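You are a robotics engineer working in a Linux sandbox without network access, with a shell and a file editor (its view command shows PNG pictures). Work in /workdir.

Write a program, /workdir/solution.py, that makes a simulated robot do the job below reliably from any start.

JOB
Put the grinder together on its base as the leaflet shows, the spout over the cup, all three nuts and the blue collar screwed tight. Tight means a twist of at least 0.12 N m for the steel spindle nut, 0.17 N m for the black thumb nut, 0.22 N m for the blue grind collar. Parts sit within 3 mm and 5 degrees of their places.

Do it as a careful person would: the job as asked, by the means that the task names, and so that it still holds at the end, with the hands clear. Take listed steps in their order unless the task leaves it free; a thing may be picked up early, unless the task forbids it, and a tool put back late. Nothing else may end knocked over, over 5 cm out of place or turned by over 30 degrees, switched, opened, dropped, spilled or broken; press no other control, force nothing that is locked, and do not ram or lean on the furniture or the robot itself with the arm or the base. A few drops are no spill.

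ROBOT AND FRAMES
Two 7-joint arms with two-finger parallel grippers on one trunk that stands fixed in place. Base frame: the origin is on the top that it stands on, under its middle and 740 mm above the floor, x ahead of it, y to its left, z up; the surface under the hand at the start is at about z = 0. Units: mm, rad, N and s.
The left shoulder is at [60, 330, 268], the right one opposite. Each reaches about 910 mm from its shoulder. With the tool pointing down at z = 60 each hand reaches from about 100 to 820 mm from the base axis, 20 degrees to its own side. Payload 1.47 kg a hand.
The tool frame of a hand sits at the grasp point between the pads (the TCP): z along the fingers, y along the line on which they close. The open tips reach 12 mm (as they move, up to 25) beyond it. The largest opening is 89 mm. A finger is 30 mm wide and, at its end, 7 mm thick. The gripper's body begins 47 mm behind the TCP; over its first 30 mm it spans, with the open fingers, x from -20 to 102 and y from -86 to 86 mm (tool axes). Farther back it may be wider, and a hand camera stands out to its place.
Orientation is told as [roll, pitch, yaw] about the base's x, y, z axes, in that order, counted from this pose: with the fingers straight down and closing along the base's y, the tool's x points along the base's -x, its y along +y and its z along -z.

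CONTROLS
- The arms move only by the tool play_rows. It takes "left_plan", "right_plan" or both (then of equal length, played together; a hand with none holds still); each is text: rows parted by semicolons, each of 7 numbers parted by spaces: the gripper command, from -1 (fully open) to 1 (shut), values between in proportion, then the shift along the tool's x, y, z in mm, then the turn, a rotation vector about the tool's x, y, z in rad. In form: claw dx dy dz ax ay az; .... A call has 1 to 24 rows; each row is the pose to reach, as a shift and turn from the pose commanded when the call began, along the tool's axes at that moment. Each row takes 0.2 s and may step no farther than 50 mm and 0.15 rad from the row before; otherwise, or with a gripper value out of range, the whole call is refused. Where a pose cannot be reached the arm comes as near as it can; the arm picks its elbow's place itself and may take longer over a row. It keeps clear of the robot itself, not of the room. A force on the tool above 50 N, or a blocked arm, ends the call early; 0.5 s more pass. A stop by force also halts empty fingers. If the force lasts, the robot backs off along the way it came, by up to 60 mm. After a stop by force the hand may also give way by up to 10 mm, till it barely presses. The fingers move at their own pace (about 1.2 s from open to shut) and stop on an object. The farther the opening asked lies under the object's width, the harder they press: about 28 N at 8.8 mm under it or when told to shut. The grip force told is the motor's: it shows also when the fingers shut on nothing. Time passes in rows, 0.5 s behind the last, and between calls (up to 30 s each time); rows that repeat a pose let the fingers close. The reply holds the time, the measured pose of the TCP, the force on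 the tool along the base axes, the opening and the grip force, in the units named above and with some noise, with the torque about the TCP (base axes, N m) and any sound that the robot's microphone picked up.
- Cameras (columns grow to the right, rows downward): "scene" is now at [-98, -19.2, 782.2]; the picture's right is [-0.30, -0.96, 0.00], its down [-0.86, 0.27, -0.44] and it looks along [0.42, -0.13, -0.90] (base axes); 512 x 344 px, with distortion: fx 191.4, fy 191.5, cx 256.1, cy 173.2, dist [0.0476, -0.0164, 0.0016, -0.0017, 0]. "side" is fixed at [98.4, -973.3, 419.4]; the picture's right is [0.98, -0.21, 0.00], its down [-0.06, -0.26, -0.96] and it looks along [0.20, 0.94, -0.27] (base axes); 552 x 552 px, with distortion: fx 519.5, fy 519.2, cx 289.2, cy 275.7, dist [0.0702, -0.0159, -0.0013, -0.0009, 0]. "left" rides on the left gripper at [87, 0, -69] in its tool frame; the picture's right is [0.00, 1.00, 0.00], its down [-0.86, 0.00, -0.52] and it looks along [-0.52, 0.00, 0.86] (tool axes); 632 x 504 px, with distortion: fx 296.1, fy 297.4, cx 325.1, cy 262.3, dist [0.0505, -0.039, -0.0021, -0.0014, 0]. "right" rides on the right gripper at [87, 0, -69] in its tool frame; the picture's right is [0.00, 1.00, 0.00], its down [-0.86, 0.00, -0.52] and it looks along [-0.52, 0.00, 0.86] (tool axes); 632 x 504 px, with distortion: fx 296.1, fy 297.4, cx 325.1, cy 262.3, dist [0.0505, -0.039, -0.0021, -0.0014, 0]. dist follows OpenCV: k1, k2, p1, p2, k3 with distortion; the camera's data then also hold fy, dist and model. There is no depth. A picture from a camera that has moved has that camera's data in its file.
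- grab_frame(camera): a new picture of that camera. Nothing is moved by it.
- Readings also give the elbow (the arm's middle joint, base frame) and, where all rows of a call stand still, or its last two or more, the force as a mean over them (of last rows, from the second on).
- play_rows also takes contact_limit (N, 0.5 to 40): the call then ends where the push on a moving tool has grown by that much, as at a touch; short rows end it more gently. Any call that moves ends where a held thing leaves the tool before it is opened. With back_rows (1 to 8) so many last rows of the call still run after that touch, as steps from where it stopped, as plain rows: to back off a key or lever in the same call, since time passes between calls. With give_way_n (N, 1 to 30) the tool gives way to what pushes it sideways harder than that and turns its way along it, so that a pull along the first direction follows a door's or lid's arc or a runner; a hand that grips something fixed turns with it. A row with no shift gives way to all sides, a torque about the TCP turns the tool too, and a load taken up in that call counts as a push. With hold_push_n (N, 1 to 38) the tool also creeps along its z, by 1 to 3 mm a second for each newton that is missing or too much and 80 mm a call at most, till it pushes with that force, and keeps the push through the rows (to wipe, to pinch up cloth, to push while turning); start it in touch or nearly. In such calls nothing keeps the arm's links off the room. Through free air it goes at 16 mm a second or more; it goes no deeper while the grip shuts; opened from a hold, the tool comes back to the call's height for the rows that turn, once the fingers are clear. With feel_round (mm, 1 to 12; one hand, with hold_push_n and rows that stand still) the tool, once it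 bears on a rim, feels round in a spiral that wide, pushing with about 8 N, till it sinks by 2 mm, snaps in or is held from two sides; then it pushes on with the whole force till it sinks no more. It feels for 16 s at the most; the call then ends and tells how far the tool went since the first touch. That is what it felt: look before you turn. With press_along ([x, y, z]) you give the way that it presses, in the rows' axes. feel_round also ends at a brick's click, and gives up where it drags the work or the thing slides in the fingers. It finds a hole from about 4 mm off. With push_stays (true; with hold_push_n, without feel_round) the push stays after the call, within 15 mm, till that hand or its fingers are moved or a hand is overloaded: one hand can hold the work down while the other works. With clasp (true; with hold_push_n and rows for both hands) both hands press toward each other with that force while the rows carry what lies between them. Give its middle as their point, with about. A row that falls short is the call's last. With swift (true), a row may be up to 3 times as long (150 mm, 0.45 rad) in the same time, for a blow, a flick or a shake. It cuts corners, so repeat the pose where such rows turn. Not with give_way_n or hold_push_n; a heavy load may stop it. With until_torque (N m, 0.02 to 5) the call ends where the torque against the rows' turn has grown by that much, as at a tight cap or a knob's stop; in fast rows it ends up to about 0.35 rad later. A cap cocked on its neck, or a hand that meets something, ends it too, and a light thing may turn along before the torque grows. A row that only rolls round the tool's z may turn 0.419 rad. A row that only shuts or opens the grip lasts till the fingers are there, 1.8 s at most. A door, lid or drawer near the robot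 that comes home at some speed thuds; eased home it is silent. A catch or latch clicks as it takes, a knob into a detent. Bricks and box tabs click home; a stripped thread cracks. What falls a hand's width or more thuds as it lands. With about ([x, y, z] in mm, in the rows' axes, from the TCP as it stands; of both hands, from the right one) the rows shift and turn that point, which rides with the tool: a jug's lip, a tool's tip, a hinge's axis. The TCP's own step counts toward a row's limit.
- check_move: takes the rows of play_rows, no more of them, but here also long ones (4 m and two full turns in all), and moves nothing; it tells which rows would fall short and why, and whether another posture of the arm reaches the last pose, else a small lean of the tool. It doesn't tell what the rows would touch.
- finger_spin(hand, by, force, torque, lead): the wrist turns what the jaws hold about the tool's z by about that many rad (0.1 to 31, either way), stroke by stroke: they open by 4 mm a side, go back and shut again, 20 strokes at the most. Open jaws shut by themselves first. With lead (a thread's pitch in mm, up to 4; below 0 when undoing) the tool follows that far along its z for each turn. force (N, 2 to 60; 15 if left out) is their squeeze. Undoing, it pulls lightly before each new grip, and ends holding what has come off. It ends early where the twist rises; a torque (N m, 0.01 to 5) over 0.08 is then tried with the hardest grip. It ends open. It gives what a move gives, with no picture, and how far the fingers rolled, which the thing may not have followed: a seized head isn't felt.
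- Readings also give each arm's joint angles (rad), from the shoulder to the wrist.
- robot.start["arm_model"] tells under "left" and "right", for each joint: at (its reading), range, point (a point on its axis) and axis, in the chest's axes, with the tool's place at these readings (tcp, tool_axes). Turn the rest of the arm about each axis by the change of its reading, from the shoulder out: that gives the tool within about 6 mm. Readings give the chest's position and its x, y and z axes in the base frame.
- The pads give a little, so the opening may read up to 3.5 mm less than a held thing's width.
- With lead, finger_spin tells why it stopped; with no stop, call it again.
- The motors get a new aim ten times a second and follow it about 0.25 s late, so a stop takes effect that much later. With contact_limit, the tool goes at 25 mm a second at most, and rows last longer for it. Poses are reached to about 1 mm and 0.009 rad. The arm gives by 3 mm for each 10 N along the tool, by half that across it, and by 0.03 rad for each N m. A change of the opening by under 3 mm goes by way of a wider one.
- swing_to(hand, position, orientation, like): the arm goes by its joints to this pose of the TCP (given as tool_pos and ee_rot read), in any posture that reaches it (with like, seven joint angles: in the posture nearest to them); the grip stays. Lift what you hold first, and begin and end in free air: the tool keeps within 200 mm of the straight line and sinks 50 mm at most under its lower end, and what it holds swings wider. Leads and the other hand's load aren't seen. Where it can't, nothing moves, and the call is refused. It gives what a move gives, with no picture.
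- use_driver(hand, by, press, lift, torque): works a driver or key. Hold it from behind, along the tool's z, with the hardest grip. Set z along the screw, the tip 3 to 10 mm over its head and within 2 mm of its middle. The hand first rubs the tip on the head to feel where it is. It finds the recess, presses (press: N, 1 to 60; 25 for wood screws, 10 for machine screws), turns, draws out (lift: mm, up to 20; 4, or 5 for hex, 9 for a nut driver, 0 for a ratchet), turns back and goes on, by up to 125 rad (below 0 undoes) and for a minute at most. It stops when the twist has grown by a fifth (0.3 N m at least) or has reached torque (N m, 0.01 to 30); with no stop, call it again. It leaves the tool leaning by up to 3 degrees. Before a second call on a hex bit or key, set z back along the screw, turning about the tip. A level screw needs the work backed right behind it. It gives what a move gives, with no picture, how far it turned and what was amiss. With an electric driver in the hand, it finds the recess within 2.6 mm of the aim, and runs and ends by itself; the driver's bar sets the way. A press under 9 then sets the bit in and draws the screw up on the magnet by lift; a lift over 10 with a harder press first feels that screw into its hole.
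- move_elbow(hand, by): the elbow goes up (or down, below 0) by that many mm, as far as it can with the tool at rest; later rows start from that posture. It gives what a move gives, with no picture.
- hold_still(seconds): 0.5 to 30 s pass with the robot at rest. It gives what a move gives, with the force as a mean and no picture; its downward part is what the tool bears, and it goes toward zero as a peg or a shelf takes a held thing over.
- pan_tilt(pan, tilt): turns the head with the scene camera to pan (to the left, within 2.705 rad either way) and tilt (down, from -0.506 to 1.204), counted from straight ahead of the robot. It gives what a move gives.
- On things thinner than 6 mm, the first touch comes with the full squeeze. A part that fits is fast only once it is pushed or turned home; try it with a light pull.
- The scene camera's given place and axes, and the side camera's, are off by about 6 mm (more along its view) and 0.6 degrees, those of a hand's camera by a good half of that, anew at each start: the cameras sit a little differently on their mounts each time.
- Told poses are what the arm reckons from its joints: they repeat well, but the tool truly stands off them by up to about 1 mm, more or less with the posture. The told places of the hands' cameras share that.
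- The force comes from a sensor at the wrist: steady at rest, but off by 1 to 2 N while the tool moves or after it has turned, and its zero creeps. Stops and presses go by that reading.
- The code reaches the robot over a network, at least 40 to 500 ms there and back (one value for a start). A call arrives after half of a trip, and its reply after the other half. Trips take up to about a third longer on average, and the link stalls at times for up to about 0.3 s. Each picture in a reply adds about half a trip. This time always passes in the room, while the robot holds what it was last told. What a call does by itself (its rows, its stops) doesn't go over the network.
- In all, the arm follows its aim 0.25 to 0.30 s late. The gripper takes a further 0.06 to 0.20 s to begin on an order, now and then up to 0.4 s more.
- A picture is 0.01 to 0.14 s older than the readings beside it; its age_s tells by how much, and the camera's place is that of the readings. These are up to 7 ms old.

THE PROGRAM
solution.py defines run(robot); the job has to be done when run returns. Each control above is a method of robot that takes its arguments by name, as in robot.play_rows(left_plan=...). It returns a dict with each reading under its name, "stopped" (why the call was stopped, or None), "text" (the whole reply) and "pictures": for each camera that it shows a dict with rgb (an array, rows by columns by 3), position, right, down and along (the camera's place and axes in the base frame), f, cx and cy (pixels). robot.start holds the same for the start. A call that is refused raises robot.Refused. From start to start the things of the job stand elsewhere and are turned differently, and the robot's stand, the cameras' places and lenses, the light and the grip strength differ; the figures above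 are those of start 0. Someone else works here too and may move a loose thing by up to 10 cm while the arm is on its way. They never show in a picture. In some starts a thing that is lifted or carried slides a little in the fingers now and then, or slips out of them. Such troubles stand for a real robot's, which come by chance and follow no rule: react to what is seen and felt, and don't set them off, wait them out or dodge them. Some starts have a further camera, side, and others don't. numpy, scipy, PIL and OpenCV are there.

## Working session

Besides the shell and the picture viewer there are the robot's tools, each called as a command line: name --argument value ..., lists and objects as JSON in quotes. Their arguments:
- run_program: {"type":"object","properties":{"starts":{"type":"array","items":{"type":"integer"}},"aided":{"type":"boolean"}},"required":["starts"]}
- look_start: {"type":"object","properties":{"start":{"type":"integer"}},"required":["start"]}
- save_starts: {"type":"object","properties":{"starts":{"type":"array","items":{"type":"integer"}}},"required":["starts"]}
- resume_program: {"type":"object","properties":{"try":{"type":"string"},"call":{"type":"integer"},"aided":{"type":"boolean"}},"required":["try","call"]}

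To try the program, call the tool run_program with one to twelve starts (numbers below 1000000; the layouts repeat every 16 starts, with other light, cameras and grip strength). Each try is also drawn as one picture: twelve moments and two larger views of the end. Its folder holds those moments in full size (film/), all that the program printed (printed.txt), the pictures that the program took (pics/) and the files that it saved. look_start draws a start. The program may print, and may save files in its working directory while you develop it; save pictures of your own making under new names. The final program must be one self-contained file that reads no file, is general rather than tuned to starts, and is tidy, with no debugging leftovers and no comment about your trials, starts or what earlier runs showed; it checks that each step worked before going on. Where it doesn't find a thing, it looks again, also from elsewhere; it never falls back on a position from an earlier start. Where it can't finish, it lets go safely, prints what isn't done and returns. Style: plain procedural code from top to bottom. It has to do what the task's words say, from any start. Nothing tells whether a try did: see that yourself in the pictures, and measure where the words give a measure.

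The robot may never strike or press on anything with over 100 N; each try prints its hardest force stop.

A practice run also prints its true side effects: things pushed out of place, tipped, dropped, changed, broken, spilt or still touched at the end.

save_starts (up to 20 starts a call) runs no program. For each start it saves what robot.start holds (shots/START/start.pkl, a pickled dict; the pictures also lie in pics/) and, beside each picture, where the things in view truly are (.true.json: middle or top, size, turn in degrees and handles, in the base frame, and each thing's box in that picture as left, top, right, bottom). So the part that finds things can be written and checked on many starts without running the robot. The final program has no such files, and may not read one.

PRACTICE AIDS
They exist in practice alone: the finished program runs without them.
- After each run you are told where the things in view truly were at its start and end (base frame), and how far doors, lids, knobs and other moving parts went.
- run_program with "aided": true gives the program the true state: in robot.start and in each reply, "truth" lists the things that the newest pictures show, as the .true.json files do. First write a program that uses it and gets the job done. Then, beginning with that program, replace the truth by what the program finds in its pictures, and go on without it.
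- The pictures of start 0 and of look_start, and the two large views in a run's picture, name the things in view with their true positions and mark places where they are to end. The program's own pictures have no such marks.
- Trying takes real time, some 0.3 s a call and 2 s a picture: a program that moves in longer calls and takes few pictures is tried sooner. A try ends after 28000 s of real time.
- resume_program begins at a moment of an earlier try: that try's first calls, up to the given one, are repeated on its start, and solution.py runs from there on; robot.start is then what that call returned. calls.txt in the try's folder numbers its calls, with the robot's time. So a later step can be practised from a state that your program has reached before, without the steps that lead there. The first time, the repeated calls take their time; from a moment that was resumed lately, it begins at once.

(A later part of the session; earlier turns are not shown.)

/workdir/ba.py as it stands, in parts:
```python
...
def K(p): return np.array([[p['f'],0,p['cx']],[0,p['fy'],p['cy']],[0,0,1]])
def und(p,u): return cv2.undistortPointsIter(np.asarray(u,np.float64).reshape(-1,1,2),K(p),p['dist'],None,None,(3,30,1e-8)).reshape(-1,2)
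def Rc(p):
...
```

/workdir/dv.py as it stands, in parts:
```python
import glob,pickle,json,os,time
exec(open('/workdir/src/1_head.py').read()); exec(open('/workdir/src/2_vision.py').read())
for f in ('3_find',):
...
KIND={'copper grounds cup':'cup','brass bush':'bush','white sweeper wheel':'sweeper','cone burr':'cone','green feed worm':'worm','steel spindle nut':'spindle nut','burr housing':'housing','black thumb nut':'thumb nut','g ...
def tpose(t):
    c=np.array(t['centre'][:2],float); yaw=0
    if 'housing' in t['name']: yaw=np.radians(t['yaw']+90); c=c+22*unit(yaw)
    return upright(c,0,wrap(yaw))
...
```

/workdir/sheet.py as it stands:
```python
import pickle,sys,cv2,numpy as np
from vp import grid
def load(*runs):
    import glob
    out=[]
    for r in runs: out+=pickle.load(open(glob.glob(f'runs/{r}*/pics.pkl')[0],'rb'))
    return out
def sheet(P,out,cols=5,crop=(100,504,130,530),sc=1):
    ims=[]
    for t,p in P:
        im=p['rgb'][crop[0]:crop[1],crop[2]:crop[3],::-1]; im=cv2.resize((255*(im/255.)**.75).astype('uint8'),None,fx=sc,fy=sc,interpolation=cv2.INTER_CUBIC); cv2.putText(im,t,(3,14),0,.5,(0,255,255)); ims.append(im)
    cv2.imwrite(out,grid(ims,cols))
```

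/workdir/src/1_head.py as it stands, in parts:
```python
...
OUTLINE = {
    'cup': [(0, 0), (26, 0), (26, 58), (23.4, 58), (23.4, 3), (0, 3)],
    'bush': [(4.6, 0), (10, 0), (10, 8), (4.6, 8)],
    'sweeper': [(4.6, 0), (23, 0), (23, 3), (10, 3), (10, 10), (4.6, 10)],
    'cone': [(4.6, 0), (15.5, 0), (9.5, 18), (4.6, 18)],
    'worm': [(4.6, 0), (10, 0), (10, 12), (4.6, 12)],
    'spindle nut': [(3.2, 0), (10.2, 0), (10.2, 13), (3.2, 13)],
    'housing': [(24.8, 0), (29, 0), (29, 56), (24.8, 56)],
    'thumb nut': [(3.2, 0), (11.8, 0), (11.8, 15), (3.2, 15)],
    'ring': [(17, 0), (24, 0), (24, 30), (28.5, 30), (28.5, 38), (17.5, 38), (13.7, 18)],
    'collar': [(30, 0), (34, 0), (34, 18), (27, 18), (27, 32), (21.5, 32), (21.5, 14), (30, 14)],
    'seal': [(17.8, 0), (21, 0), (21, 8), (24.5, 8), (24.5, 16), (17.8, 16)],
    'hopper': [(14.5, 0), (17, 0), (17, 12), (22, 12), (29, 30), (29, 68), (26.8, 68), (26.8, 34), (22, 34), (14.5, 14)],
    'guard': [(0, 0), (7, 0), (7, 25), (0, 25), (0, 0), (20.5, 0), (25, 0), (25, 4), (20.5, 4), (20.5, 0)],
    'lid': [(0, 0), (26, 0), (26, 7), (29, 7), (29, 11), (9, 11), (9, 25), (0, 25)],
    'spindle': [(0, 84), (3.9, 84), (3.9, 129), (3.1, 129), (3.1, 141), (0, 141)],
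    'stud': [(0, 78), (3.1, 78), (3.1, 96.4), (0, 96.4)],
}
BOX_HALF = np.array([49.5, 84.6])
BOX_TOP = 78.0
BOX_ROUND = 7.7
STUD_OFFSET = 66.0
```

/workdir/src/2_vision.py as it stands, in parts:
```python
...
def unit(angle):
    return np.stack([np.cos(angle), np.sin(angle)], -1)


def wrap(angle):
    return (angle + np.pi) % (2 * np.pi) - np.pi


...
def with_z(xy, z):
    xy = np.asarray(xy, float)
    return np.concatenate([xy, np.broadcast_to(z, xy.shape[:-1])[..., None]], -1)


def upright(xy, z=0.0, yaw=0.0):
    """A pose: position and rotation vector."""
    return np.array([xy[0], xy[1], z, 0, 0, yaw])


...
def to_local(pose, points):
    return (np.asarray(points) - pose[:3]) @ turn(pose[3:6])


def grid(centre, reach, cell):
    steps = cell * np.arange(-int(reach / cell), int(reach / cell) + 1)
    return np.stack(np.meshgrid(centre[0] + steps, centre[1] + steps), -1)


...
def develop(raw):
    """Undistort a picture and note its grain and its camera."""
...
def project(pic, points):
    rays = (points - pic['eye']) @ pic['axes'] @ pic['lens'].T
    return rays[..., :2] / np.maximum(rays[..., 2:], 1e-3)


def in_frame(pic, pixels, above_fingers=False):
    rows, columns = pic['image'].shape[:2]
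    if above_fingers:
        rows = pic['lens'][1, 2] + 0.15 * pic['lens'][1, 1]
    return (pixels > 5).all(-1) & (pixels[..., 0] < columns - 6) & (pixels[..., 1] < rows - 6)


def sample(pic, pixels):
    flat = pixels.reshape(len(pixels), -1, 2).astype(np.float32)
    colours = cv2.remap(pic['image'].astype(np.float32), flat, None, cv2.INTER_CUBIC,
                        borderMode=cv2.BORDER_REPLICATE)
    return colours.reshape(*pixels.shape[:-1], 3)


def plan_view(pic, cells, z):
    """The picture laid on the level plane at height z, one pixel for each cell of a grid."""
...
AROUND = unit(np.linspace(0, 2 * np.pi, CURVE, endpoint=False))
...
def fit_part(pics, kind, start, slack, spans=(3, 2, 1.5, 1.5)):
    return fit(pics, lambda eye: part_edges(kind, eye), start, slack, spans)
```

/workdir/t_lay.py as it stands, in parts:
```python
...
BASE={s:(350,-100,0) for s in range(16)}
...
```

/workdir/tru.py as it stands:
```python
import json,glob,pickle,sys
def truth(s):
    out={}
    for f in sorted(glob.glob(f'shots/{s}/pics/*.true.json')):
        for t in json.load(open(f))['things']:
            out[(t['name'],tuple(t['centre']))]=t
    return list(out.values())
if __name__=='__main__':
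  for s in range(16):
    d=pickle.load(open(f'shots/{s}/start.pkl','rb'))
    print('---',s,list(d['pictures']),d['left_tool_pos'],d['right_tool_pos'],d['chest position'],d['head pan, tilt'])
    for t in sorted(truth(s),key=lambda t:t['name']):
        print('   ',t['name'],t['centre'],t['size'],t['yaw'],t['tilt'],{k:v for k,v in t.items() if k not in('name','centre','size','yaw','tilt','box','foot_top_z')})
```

View /workdir/v/a.png

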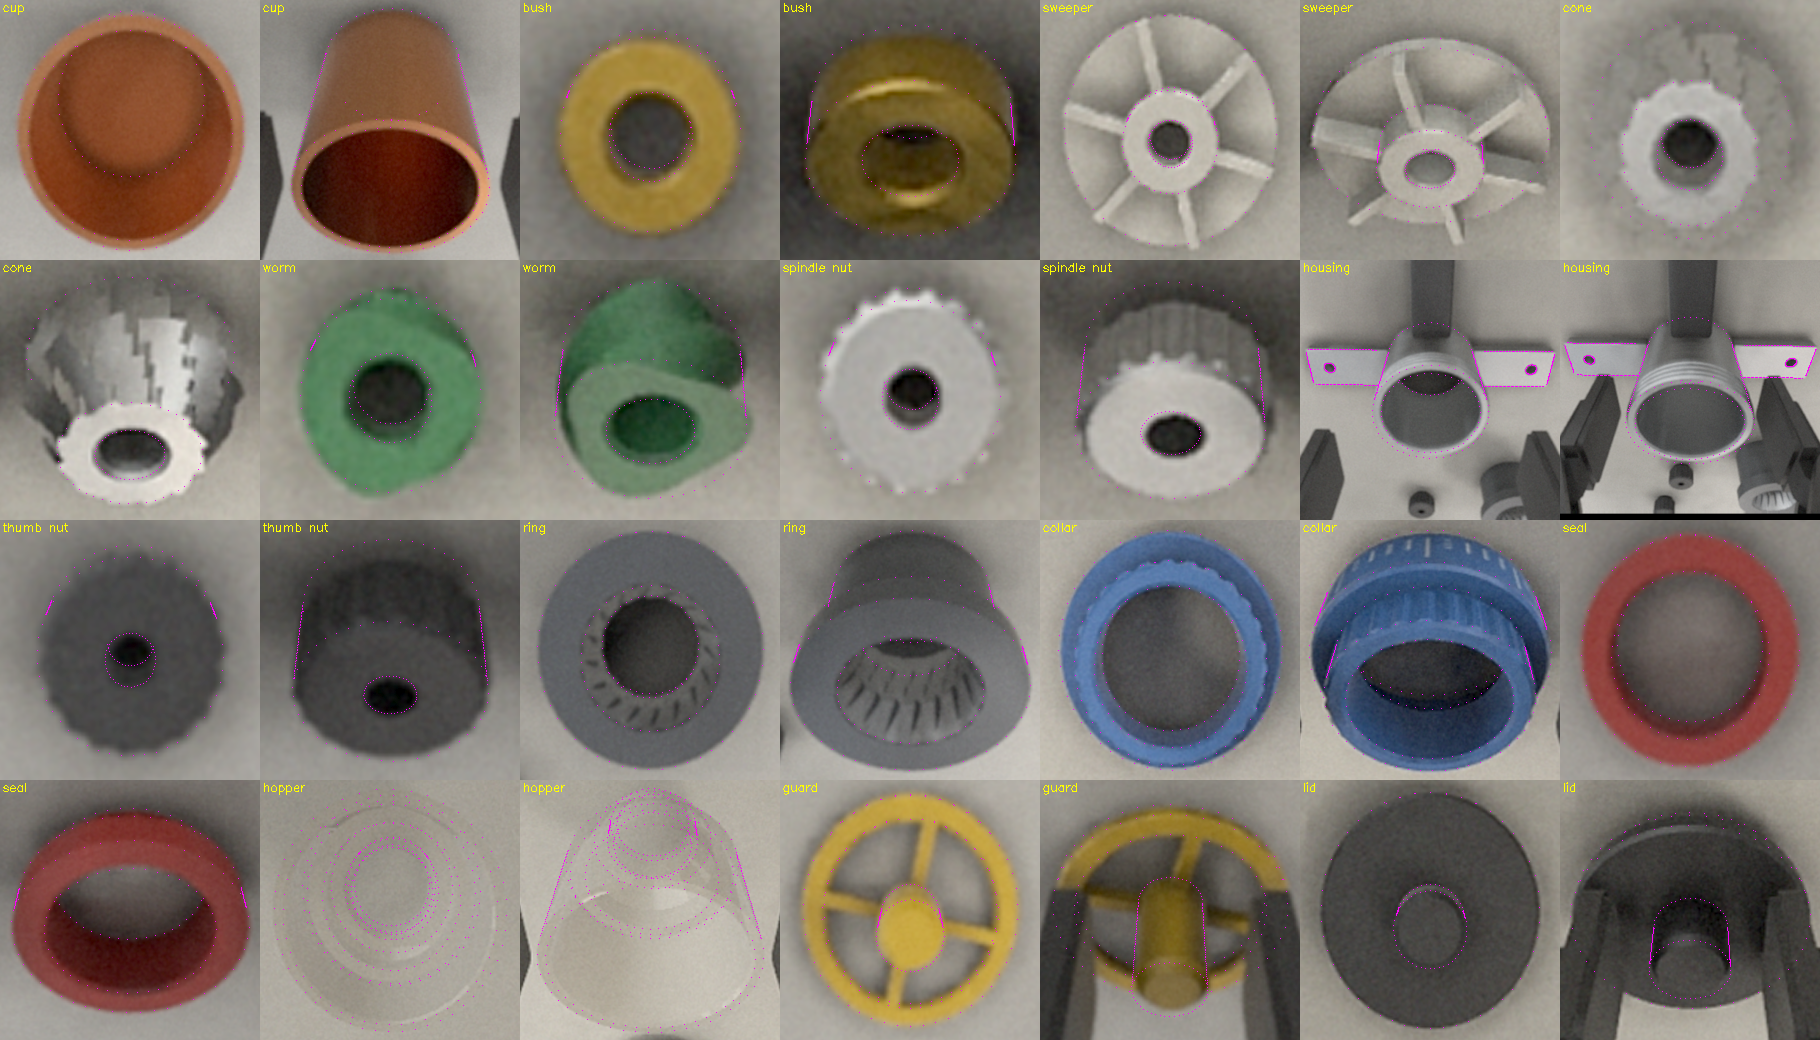

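```bash
cd /workdir && python3 - <<'E'
s=open('src/1_head.py').read()
s=s.replace("[(0, 84), (3.9, 84), (3.9, 129), (3.1, 129), (3.1, 141), (0, 141)]","[(0, 84.7), (3.9, 84.7), (3.9, 129.7), (3.1, 129.7), (3.1, 141.7), (0, 141.7)]")
s=s.replace("[(0, 78), (3.1, 78), (3.1, 96.4), (0, 96.4)]","[(0, 78.7), (3.1, 78.7), (3.1, 97), (0, 97)]").replace("BOX_TOP = 78.0","BOX_TOP = 78.7")
s=s.replace("(29, 56), (24.8, 56)]","(29, 56), (25.2, 56)]").replace("(34, 0), (34, 18), (27, 18)","(33.6, 0), (33.6, 18), (27, 18)").replace("(7, 25), (0, 25), (0, 0)","(7, 24), (0, 24), (0, 0)")
s=s.replace("BOX_HALF =","""# The rings (radius, height) that show best from above; the colour is read just inside the first.
RINGS = {
    'cup': [(26, 58), (23.4, 58)],
    'bush': [(10, 8), (4.6, 8)],
    'sweeper': [(10, 10), (4.6, 10), (23, 3)],
    'cone': [(9.5, 18), (4.6, 18), (15, 1)],
    'worm': [(10, 12), (4.6, 12)],
    'spindle nut': [(10.2, 13), (3.2, 13)],
    'housing': [(29, 56), (25.2, 56)],
    'thumb nut': [(11.8, 15), (3.2, 15)],
    'ring': [(28.5, 38), (17.5, 38), (13.7, 18)],
    'collar': [(27, 32), (21.5, 32), (33.6, 18)],
    'seal': [(24.5, 16), (17.8, 16)],
    'hopper': [(28, 68), (28, 32), (22, 34), (22, 12), (16, 13)],
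    'guard': [(25, 4), (20.5, 4), (7, 24)],
    'lid': [(29, 11)],
}
BOX_HALF =""")
open('src/1_head.py','w').write(s)
E
cat > src/3_find.py <<'E'


# ---------------------------------------------------------------- finding

def ring_evidence(pic, cells, kinds):
    """For each kind, how well the picture's edges form its rings about each cell of a grid."""
    cell = cells[0, 1, 0] - cells[0, 0, 0]
    view = cv2.GaussianBlur(plan_view(pic, cells, 0), (0, 0), 0.7)
    dx, dy = (cv2.Sobel(view, -1, *order, scale=1 / 8) for order in ((1, 0), (0, 1)))
    xx, yy, xy = (cv2.GaussianBlur((a * b).sum(-1), (0, 0), 0.6) for a, b in ((dx, dx), (dy, dy), (dx, dy)))
    weight = in_frame(pic, project(pic, with_z(cells, 0)), True) / (xx + yy + (0.25 * pic['grain']) ** 2)
    field = np.float32((xx - yy) * weight), np.float32(2 * xy * weight)
    nadir = (pic['eye'][:2] - cells[0, 0]) / cell
    evidence = {}
    for kind in kinds:
        evidence[kind] = 0
        for radius, z in RINGS[kind]:
            swell = pic['eye'][2] / (pic['eye'][2] - z)
            x, y = np.moveaxis(grid((0, 0), radius * swell + 2 * cell, cell), -1, 0)
            band = np.exp(-((np.hypot(x, y) - radius * swell) / (0.7 * cell)) ** 2)
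            twice = 2 * np.arctan2(y, x)
            score = sum(cv2.filter2D(part, -1, np.float32(band * wave(twice) / band.sum()), borderType=cv2.BORDER_CONSTANT)
                        for part, wave in zip(field, (np.cos, np.sin)))
            score = cv2.warpAffine(score, np.c_[swell * np.eye(2), (1 - swell) * nadir], score.shape[::-1],
                                   flags=cv2.INTER_LINEAR | cv2.WARP_INVERSE_MAP)
            evidence[kind] += score / len(RINGS[kind])
    return evidence


def tint(pic, kind, xy):
    """The colour of a part's top against the table round it: brightness, redness and blueness, as logarithms."""
    radius, z = RINGS[kind][0]
    widest = max(RINGS[kind])[0]
    face = sample(pic, project(pic, with_z(xy + (radius - 2) * AROUND, z)))
    table = sample(pic, project(pic, with_z(xy + np.concatenate([(widest + gap) * AROUND for gap in (15, 30, 45)]), 0)))
    table = table[np.argsort(table.min(-1))[len(table) // 2:-len(table) // 6]]
    red, green, blue = np.log((np.median(face, 0) + 8) / (np.median(table, 0) + 8))
    return np.array([green, red - green, blue - green])
E
cat > t_find.py <<'E'
from dv import *
from t_lay import BASE
def dataset():
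    D=[]
    for s in sorted(int(x) for x in os.listdir('shots')):
        d=pickle.load(open(f'shots/{s}/start.pkl','rb'))
        for c in('left','right'): D.append((s,c,d['pictures'][c]))
    for s in(2,3,4,14): D+=[(s,p['cam'],p) for t,p in load(f'012_start{s}') if t=='survey']
    return D
if __name__=='__main__':
  R={k:[] for k in RINGS}; t0=time.time(); D=dataset()
  for s,c,raw in D:
    pic=develop(raw); cells=grid(pic['eye'][:2]+pic['axes'][:2,2]*150,420,1.5); E=ring_evidence(pic,cells,RINGS)
    for t in truth(s%16):
        if t['name'] not in KIND: continue
        k=KIND[t['name']]; xy=tpose(t)[:2]; r,z=RINGS[k][0]
        if not in_frame(pic,project(pic,with_z(xy+max(RINGS[k])[0]*AROUND,z)),True).all() or abs(xy-cells[len(cells)//2,len(cells)//2]).max()>370: continue
        near=np.linalg.norm(cells-xy,axis=-1)<12; i=np.unravel_index((E[k]*near).argmax(),near.shape)
        others={o:(E[o]*near).max() for o in E if o!=k}; o=max(others,key=others.get)
        R[k].append((E[k][i],*tint(pic,k,cells[i]),others[o],o,s))
  print(len(D),(time.time()-t0)/len(D))
  for k,v in R.items():
    a=np.array([x[:5] for x in v]); g=a[:,0]>.3
    print(f'{k:12s} n{len(a)} ev',np.percentile(a[:,0],[0,10,50,90]),'tint med',np.median(a[g,1:4],0),'p5',np.percentile(a[g,1:4],5,0),'p95',np.percentile(a[g,1:4],95,0),'rival',np.median(a[:,4]).round(2),max(set(x[5] for x in v),key=[x[5] for x in v].count))
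E
python3 t_find.py
```

```text
62 0.8810405115927419
cup          n13 ev [0.93 0.95 0.97 0.98] tint med [-0.53  0.44 -0.31] p5 [-0.65  0.38 -0.36] p95 [-0.2   0.48 -0.25] rival 0.89 housing
bush         n16 ev [0.78 0.82 0.87 0.89] tint med [-0.31  0.2  -0.74] p5 [-0.56  0.17 -0.86] p95 [ 0.26  0.24 -0.6 ] rival 0.87 worm
sweeper      n16 ev [0.55 0.58 0.62 0.69] tint med [ 0.18  0.01 -0.  ] p5 [ 0.14 -0.01 -0.02] p95 [0.23 0.01 0.01] rival 0.75 bush
cone         n28 ev [0.64 0.66 0.76 0.81] tint med [ 0.19 -0.03  0.05] p5 [-0.27 -0.05  0.02] p95 [0.39 0.01 0.07] rival 0.87 bush
worm         n23 ev [0.67 0.73 0.83 0.88] tint med [-0.31 -0.54 -0.34] p5 [-0.37 -0.58 -0.36] p95 [-0.28 -0.43 -0.28] rival 0.82 bush
spindle nut  n21 ev [0.71 0.72 0.76 0.82] tint med [ 0.01 -0.02  0.04] p5 [-0.26 -0.03  0.01] p95 [ 0.25 -0.    0.07] rival 0.83 worm
housing      n35 ev [0.54 0.93 0.94 0.96] tint med [ 0.09 -0.03  0.05] p5 [ 0.   -0.06  0.03] p95 [ 0.2  -0.    0.07] rival 0.97 cup
thumb nut    n61 ev [0.65 0.73 0.78 0.84] tint med [-0.96 -0.01  0.04] p5 [-1.11 -0.03  0.01] p95 [-0.8   0.    0.06] rival 0.83 worm
ring         n27 ev [0.41 0.66 0.81 0.87] tint med [-0.69 -0.04  0.07] p5 [-0.81 -0.06  0.05] p95 [-0.4  -0.03  0.09] rival 0.91 lid
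collar       n21 ev [0.81 0.84 0.9  0.94] tint med [-0.5  -0.34  0.44] p5 [-0.59 -0.44  0.4 ] p95 [-0.36 -0.26  0.5 ] rival 0.87 lid
seal         n26 ev [0.89 0.92 0.96 0.97] tint med [-1.02  0.87 -0.03] p5 [-1.08  0.75 -0.05] p95 [-0.93  0.95 -0.01] rival 0.92 lid
hopper       n17 ev [0.2  0.35 0.44 0.55] tint med [-0.07  0.02 -0.02] p5 [-0.16  0.01 -0.03] p95 [-0.02  0.03 -0.01] rival 0.6 lid
guard        n22 ev [0.65 0.7  0.83 0.86] tint med [-0.13  0.19 -0.63] p5 [-0.22  0.16 -0.8 ] p95 [-0.09  0.2  -0.44] rival 0.88 lid
lid          n16 ev [0.95 0.96 0.98 0.99] tint med [-1.14  0.    0.03] p5 [-1.26 -0.02  0.01] p95 [-0.97  0.02  0.05] rival 0.75 collar
```

```bash
cd /workdir && python3 - <<'E'
s=open('src/1_head.py').read()
s=s.replace("BOX_HALF =","""# Colour against the table as logarithms: brightness, redness, blueness, and the spread of the brightness.
TINT = {
    'cup': (-0.5, 0.44, -0.31, 0.3),
    'bush': (-0.2, 0.2, -0.74, 0.45),
    'sweeper': (0.18, 0.01, 0.0, 0.15),
    'cone': (0.1, -0.03, 0.05, 0.35),
    'worm': (-0.32, -0.52, -0.33, 0.3),
    'spindle nut': (0.0, -0.02, 0.04, 0.3),
    'housing': (0.08, -0.03, 0.05, 0.25),
    'thumb nut': (-0.96, -0.01, 0.04, 0.25),
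    'ring': (-0.65, -0.04, 0.07, 0.2),
    'collar': (-0.5, -0.34, 0.44, 0.3),
    'seal': (-1.0, 0.86, -0.03, 0.3),
    'hopper': (-0.07, 0.02, -0.02, 0.15),
    'guard': (-0.14, 0.19, -0.63, 0.3),
    'lid': (-1.12, 0.0, 0.03, 0.25),
}
BOX_HALF =""")
open('src/1_head.py','w').write(s)
E
cat >> src/3_find.py <<'E'


def colour_match(pic, kind, xy):
    *expected, spread = TINT[kind]
    hue_spread = 0.06 + 0.2 * np.hypot(*expected[1:])
    return np.exp(-0.25 * np.sum(((tint(pic, kind, xy) - expected) / (spread, hue_spread, hue_spread)) ** 2))


def housing_yaw(pic, xy):
    """The turn that puts the dark spout and the two wing holes where the picture shows them."""
    def brightness(points, z):
        return np.log(sample(pic, project(pic, with_z(xy + points, z)))[..., 1].clip(0) + 8)

    yaws = np.arange(0, 2 * np.pi, 0.03)
    spout = np.array([-along * unit(yaws) + across * unit(yaws + np.pi / 2)
                      for along in (45, 55, 65) for across in (-6, 0, 6)])
    score = -brightness(spout, 22).mean(0)
    for side in (-1, 1):
        holes = side * STUD_OFFSET * unit(yaws + np.pi / 2)
        score += 0.5 * (brightness(holes + 8 * AROUND[::6, None], 6).min(0) - brightness(holes[None], 6)[0]).clip(0)
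    return wrap(yaws[score.argmax()])


def sight_parts(pic, kinds, centre, reach):
    """Everything about the centre that may be a part of these kinds, as (merit, kind, pose)."""
    cells = grid(centre, reach, max(1.0, pic['eye'][2] / 280))
    sightings = []
    for kind, evidence in ring_evidence(pic, cells, kinds).items():
        peaks = (evidence == maximum_filter(evidence, 15)) & (evidence > 0.2)
        for strength, xy in sorted(zip(evidence[peaks], cells[peaks]), key=lambda peak: -peak[0])[:15]:
            match = colour_match(pic, kind, xy)
            if strength * match < 0.15:
                continue
            winged = kind == 'housing'
            pose, quality = fit_part([pic], kind, upright(xy, 0, housing_yaw(pic, xy) if winged else 0),
                                     [2, 2, 0, 0, 0, 0.05 * winged])
            sightings.append((np.sqrt(strength * quality) * match, kind, pose))
    return sightings


def allot(sightings, wanted):
    """Give each wanted part the best sighting that overlaps no better one."""
    wanted, parts = list(wanted), []
    for merit, kind, pose in sorted(sightings, key=lambda sighting: -sighting[0]):
        if kind in wanted and all(np.linalg.norm(pose[:2] - other[:2]) > 0.8 * (radius_of(kind) + radius_of(name))
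                                  for _, name, other in parts):
            wanted.remove(kind)
            parts.append((merit, kind, pose))
    return parts


def radius_of(kind):
    return max(OUTLINE[kind])[0]
E
cat > t_find2.py <<'E'
from dv import *
from t_find import dataset
from t_lay import BASE
import sys
OUT=[]; t0=time.time(); D=dataset()
for n,(s,c,raw) in enumerate(D):
    pic=develop(raw); S=sight_parts(pic,RINGS,pic['eye'][:2]+pic['axes'][:2,2]*150,420)
    T=[(KIND[t['name']],tpose(t)) for t in truth(s%16) if t['name'] in KIND]; x,y,a=BASE[s%16]; b=upright((x,y),0,np.radians(a))
    for m,k,p in S:
        d,kk,pp=min(((np.linalg.norm(p[:2]-q[:2]),kk,q) for kk,q in T),key=lambda x:x[0])
        OUT.append((n,s,k,m,kk if d<14 else ('near '+kk if d<45 else None),to_local(b,p[:3])[:2],wrap(p[5]-pp[5]),p))
print((time.time()-t0)/len(D))
pickle.dump(OUT,open('sight.pkl','wb'))
for k in RINGS:
    ok=[o for o in OUT if o[2]==k==o[4]]; bad=sorted((o for o in OUT if o[2]==k!=o[4]),key=lambda o:-o[3])
    print(f'{k:12s}',len(ok),np.percentile([o[3] for o in ok],[0,10,50,90]),'| wrong',[(round(o[3],2),o[4]) for o in bad if o[4]][:4],'| none',[(round(float(o[3]),2),o[0],*o[5].round().astype(int).tolist()) for o in bad if not o[4]][:3])
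print(np.degrees([o[6] for o in OUT if o[2]=='housing'==o[4]]).round())
E
python3 t_find2.py | sed 's/np.float64//g'
```

```text
1.5668237632320774
cup          22 [0.36 0.54 0.69 0.82] | wrong [((0.26), 'near seal'), ((0.24), 'near seal'), ((0.22), 'near seal'), ((0.21), 'near seal')] | none [(0.16, 49, -148, 72)]
bush         18 [0.57 0.58 0.69 0.77] | wrong [((0.53), 'near guard'), ((0.5), 'guard'), ((0.49), 'guard'), ((0.47), 'guard')] | none [(0.34, 60, 435, -105)]
sweeper      23 [0.28 0.56 0.63 0.7 ] | wrong [((0.6), 'near cone'), ((0.58), 'cone'), ((0.55), 'cone'), ((0.55), 'cone')] | none [(0.49, 20, 102, 293), (0.47, 36, 83, 270), (0.4, 14, 87, 275)]
cone         29 [0.46 0.52 0.7  0.78] | wrong [((0.62), 'spindle nut'), ((0.62), 'spindle nut'), ((0.59), 'spindle nut'), ((0.59), 'spindle nut')] | none [(0.54, 23, 95, 247), (0.51, 10, 84, 342), (0.51, 30, 103, 133)]
worm         25 [0.43 0.63 0.72 0.82] | wrong [] | none [(0.27, 48, 387, -152), (0.25, 48, 396, -137)]
spindle nut  22 [0.35 0.53 0.65 0.74] | wrong [((0.67), 'cone'), ((0.63), 'cone'), ((0.62), 'cone'), ((0.62), 'cone')] | none [(0.55, 20, 97, 160), (0.54, 0, 120, 213), (0.54, 20, 99, 293)]
housing      39 [0.36 0.55 0.81 0.87] | wrong [((0.39), 'near sweeper'), ((0.38), 'hopper'), ((0.38), 'near guard'), ((0.37), 'ring')] | none [(0.36, 7, 149, -106), (0.36, 24, 209, 44), (0.36, 5, 317, -196)]
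thumb nut    69 [0.49 0.61 0.69 0.74] | wrong [((0.44), 'near housing'), ((0.4), 'ring'), ((0.39), 'near housing'), ((0.37), 'near housing')] | none [(0.58, 47, 298, 37), (0.57, 8, 379, 40), (0.54, 43, 403, -9)]
ring         29 [0.33 0.52 0.7  0.75] | wrong [((0.44), 'near lid'), ((0.4), 'housing'), ((0.36), 'near housing'), ((0.35), 'near housing')] | none [(0.36, 60, 349, 71), (0.32, 5, 395, -31), (0.29, 4, -46, 75)]
collar       26 [0.17 0.23 0.73 0.78] | wrong [((0.19), 'near collar'), ((0.18), 'near collar')] | none [(0.17, 18, 33, 2), (0.15, 52, 33, 53)]
seal         27 [0.17 0.82 0.88 0.92] | wrong [((0.25), 'cup'), ((0.13), 'cup')] | none []
hopper       19 [0.26 0.29 0.41 0.49] | wrong [((0.5), 'guard'), ((0.48), 'guard'), ((0.47), 'housing'), ((0.47), 'guard')] | none [(0.5, 13, 5, -5), (0.45, 23, 12, -1), (0.42, 21, 5, -3)]
guard        30 [0.43 0.55 0.73 0.8 ] | wrong [] | none []
lid          19 [0.36 0.62 0.74 0.8 ] | wrong [((0.54), 'near lid'), ((0.44), 'near housing'), ((0.38), 'ring'), ((0.37), 'ring')] | none [(0.55, 29, -87, -7), (0.51, 23, -80, 2), (0.5, 30, -83, -6)]
[ -2.   0.  -0.   0.  -0. -53.  -0.   1.  -0.  -0.   1.  -9.  -1.  -0.   0.  14.  -1.  -1.   0.  -0.  -0. -11.  -0.   0.  -1.   0.  -0.  -0.  -0.  -0.  -0.   0.  -0.   0.   0.  -5.   0.  -5.  -1.]
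```

```bash
cd /workdir && df -h . | tail -1; ls runs/012_start2/pics | head -20; cat runs/012_start2/calls.txt | head -30; cat runs/012_start2/pics/*left.json | head -c 900; echo; grep -h "would fall short\|in reach" runs/012_start14/printed.txt | cut -c1-420 | sed -n '1,4p;14,22p'; python3 - <<'E'
import pickle,numpy as np
for s in range(16):
    d=pickle.load(open(f'/workdir/shots/{s}/start.pkl','rb')); p=d['pictures']['left']; q=d['pictures']['right']
    print(s,np.round(d['left_tool_pos']),np.round(d['left_ee_rot'],1),np.round(d['left_joint angles'],1),np.round(d['right_tool_pos']),np.round(d['right_ee_rot'],1),np.round(d['right_joint angles'],1),p['rgb'].shape[:2],p['f'],p['cy'])
E
```

```text
/dev/vda        252G  1.8G   80G   3% /
000_left.json
000_left.png
000_right.json
000_right.png
000_scene.json
000_scene.png
000_side.json
000_side.png
002_left.json
002_left.png
005_right.json
005_right.png
007_left.json
007_left.png
009_left.json
009_left.png
013_right.json
013_right.png
015_right.json
015_right.png
1 4.3 s swing_to
2 4.4 s grab_frame
3 6.7 s swing_to
4 6.8 s grab_frame
5 8.4 s swing_to
6 8.5 s grab_frame
7 10.3 s swing_to
8 10.3 s grab_frame
9 12.8 s swing_to
10 14.9 s swing_to
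11 14.9 s grab_frame
12 16.6 s swing_to
13 16.6 s grab_frame
14 19.1 s swing_to
{"position": [320.5, 454.4, 447.5], "right": [0.0011, 1.0, -0.0017], "down": [0.8559, 0.0, 0.5172], "along": [0.5172, -0.0021, -0.8559], "f": 296.1, "cx": 325.1, "cy": 262.3, "fy": 297.4, "dist": [0.0505, -0.039, -0.0021, -0.0014, 0], "model": "radial", "age_s": 0.028}{"position": [358.0, 539.2, 420.7], "right": [0.5723, -0.82, -0.0011], "down": [-0.7952, -0.5553, 0.2434], "along": [-0.2002, -0.1384, -0.9699], "f": 296.1, "cx": 325.1, "cy": 262.3, "fy": 297.4, "dist": [0.0505, -0.039, -0.0021, -0.0014, 0], "model": "radial", "age_s": 0.044}{"position": [615.0, 231.5, 421.1], "right": [-0.1762, -0.9844, -0.0039], "down": [-0.9543, 0.1698, 0.2458], "along": [-0.2413, 0.0471, -0.9693], "f": 296.1, "cx": 325.1, "cy": 262.3, "fy": 297.4, "dist": [0.0505, -0.039, -0.0021, -0.0014, 0], "model": "radial", "age_s": 0.029}{"position": [319.1, 22.4, 421.6], "right": [-0.7652, -0.6438, 0.0027], "dow
170 0 2.9 q [0.349, -0.325, -0.276, 2.733, 3.012, -0.724, -2.958] 26.3 every row is in reach
170 1.2 2.9 q [0.253, -0.314, -0.199, 2.73, 3.049, -0.723, -1.812] 28.5 every row is in reach
170 -1.2 2.9 q [0.297, -0.314, -0.229, 2.726, 3.033, -0.726, 2.101] 33.7 every row is in reach
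140 0 2.9 q [0.332, -0.449, -0.229, 2.829, 2.993, -0.75, -2.911] 40.1 every row is in reach
-35 (117, -244) 1.5 left hand would fall short: row 1, 2 (row 1: the arm would meet the other arm; short by 102.0 mm and 0.384 rad; no clear posture reaches the last pose from here)
-35 (117, -244) -1.5 left hand would fall short: row 1, 2 (row 1: the arm would meet the other arm; short by 127.0 mm and 0.908 rad; no clear posture reaches the last pose from here)
-35 (177, -308) 0 left hand would fall short: row 1, 2 (row 1: the arm would meet the other arm; short by 108.0 mm and 0.14 rad; no clear posture reaches the last pose from here)
-35 (177, -308) 1.5 left hand would fall short: row 1, 2 (row 1: the arm would meet the other arm; short by 71.0 mm and 0.279 rad; no clear posture reaches the last pose from here; it does with the tool turned by [-0.209, 0.157, 0.0] rad about the ba
-35 (177, -308) -1.5 left hand would fall short: row 1, 2 (row 1: the arm would meet the other arm; short by 97.0 mm and 0.628 rad; no clear posture reaches the last pose from here)
-35 (110, -223) 0 left hand would fall short: row 1, 2 (row 1: the arm would meet the other arm; short by 81.0 mm and 0.157 rad; no clear posture reaches the last pose from here; it does with the tool turned by [-0.524, -0.052, 0.0] rad about the b
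-35 (110, -223) 1.5 left hand would fall short: row 1, 2 (row 1: the arm would meet the other arm; short by 94.0 mm and 0.367 rad; no clear posture reaches the last pose from here; it does with the tool turned by [-0.524, -0.017, 0.0] rad about the b
-35 (110, -223) -1.5 left hand would fall short: row 1, 2 (row 1: the arm would meet the other arm; short by 122.0 mm and 0.908 rad; no clear posture reaches the last pose from here; it does with the tool turned by [-0.524, -0.087, 0.0] rad about the 
-35 (89, -141) 0 left hand would fall short: row 1, 2 (row 1: the arm would meet the other arm; short by 53.0 mm and 0.122 rad; another posture of the arm reaches the last pose)
0 [350. 303. 360.] [0. 0. 0.] [ 1.1 -0.8 -0.6  2.2 -0.4  1.7 -2.5] [460. -51. 350.] [0. 0. 0.] [ 0.5  0.   0.1  1.6 -0.   1.5 -2.5] (504, 632) 296.1 262.3
1 [343. 189. 353.] [0. 0. 0.] [ 1.1 -0.6 -0.4  2.2 -0.2  1.5 -2.4] [ 374. -118.  350.] [ 0.  0. -0.] [ 1.  -0.4 -0.3  2.  -0.1  1.5 -2.4] (504, 632) 296.1 262.3
2 [406. 454. 379.] [-0.  0.  0.] [-1.1 -0.4  0.5  2.   0.2  1.6  2.6] [390.  26. 408.] [0. 0. 0.] [ 0.7  0.1  0.1  1.4 -0.   1.6 -2.3] (504, 632) 296.1 262.3
3 [346. 364. 369.] [ 0.  0. -0.] [-0.9 -0.8  0.5  2.2  0.3  1.7  2.6] [315.  57. 389.] [0. 0. 0.] [ 0.9 -0.   0.1  1.6  0.   1.6 -2.2] (504, 632) 296.1 262.3
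4 [463.  -5. 329.] [0. 0. 0.] [ 0.5  0.2  0.2  1.6 -0.   1.4 -2.4] [ 382. -457.  406.] [0. 0. 0.] [-1.  -0.5  0.5  1.9  0.2  1.7  2.5] (504, 632) 296.1 262.3
5 [350. 174. 390.] [ 0. -0. -0.] [ 1.1 -0.5 -0.4  2.  -0.2  1.6 -2.4] [ 364. -145.  353.] [0. 0. 0.] [ 1.  -0.4 -0.4  2.1 -0.2  1.5 -2.4] (504, 632) 296.1 262.3
6 [354. 167. 383.] [ 0.  0. -0.] [ 1.1 -0.5 -0.4  2.  -0.2  1.6 -2.4] [ 368. -136.  430.] [ 0.  0. -0.] [ 1.  -0.4 -0.3  1.8 -0.1  1.7 -2.5] (504, 632) 296.1 262.3
7 [365. 142. 333.] [0. 0. 0.] [ 1.1 -0.5 -0.4  2.1 -0.2  1.4 -2.4] [ 360. -154.  372.] [0. 0. 0.] [ 1.  -0.5 -0.3  2.  -0.2  1.5 -2.4] (504, 632) 296.1 262.3
8 [350. 176. 332.] [ 0. -0. -0.] [ 0.9 -0.6 -0.3  2.2 -0.2  1.4 -2.5] [384. -78. 382.] [ 0.  0. -0.] [ 0.7 -0.2 -0.   1.8 -0.   1.5 -2.5] (504, 632) 296.1 262.3
9 [419. 504. 352.] [0. 0. 0.] [-0.5 -0.3  0.   2.   0.   1.4  2.7] [391.  23. 392.] [0. 0. 0.] [ 0.7  0.   0.1  1.5 -0.   1.6 -2.3] (504, 632) 296.1 262.3
10 [346. 372. 404.] [0. 0. 0.] [-1.  -0.7  0.5  2.1  0.3  1.8  2.6] [387.  58. 343.] [0. 0. 0.] [ 0.8  0.1  0.1  1.6 -0.   1.4 -2.3] (504, 632) 296.1 262.3
11 [380.  93. 325.] [0. 0. 0.] [ 0.7 -0.3 -0.   2.  -0.   1.4 -2.5] [ 352. -173.  400.] [-0.  0. -0.] [ 1.1 -0.5 -0.4  2.  -0.2  1.6 -2.4] (504, 632) 296.1 262.3
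12 [345. 186. 393.] [0. 0. 0.] [ 1.2 -0.6 -0.5  2.  -0.3  1.7 -2.4] [ 370. -127.  418.] [-0.  0.  0.] [ 1.  -0.3 -0.3  1.8 -0.1  1.7 -2.5] (504, 632) 296.1 262.3
13 [341. 192. 421.] [-0.  0.  0.] [ 1.2 -0.6 -0.5  1.9 -0.2  1.7 -2.4] [ 364. -146.  338.] [ 0.  0. -0.] [ 1.  -0.5 -0.4  2.1 -0.2  1.4 -2.4] (504, 632) 296.1 262.3
14 [316.  52. 369.] [0. 0. 0.] [ 0.7 -0.3  0.1  2.   0.   1.5 -2.3] [ 330. -211.  420.] [ 0.  0. -0.] [ 1.1 -0.6 -0.4  2.  -0.3  1.8 -2.4] (504, 632) 296.1 262.3
15 [351. 174. 329.] [0. 0. 0.] [ 1.1 -0.6 -0.4  2.2 -0.2  1.5 -2.4] [ 366. -138.  354.] [0. 0. 0.] [ 1.  -0.4 -0.4  2.1 -0.1  1.5 -2.4] (504, 632) 296.1 262.3
```

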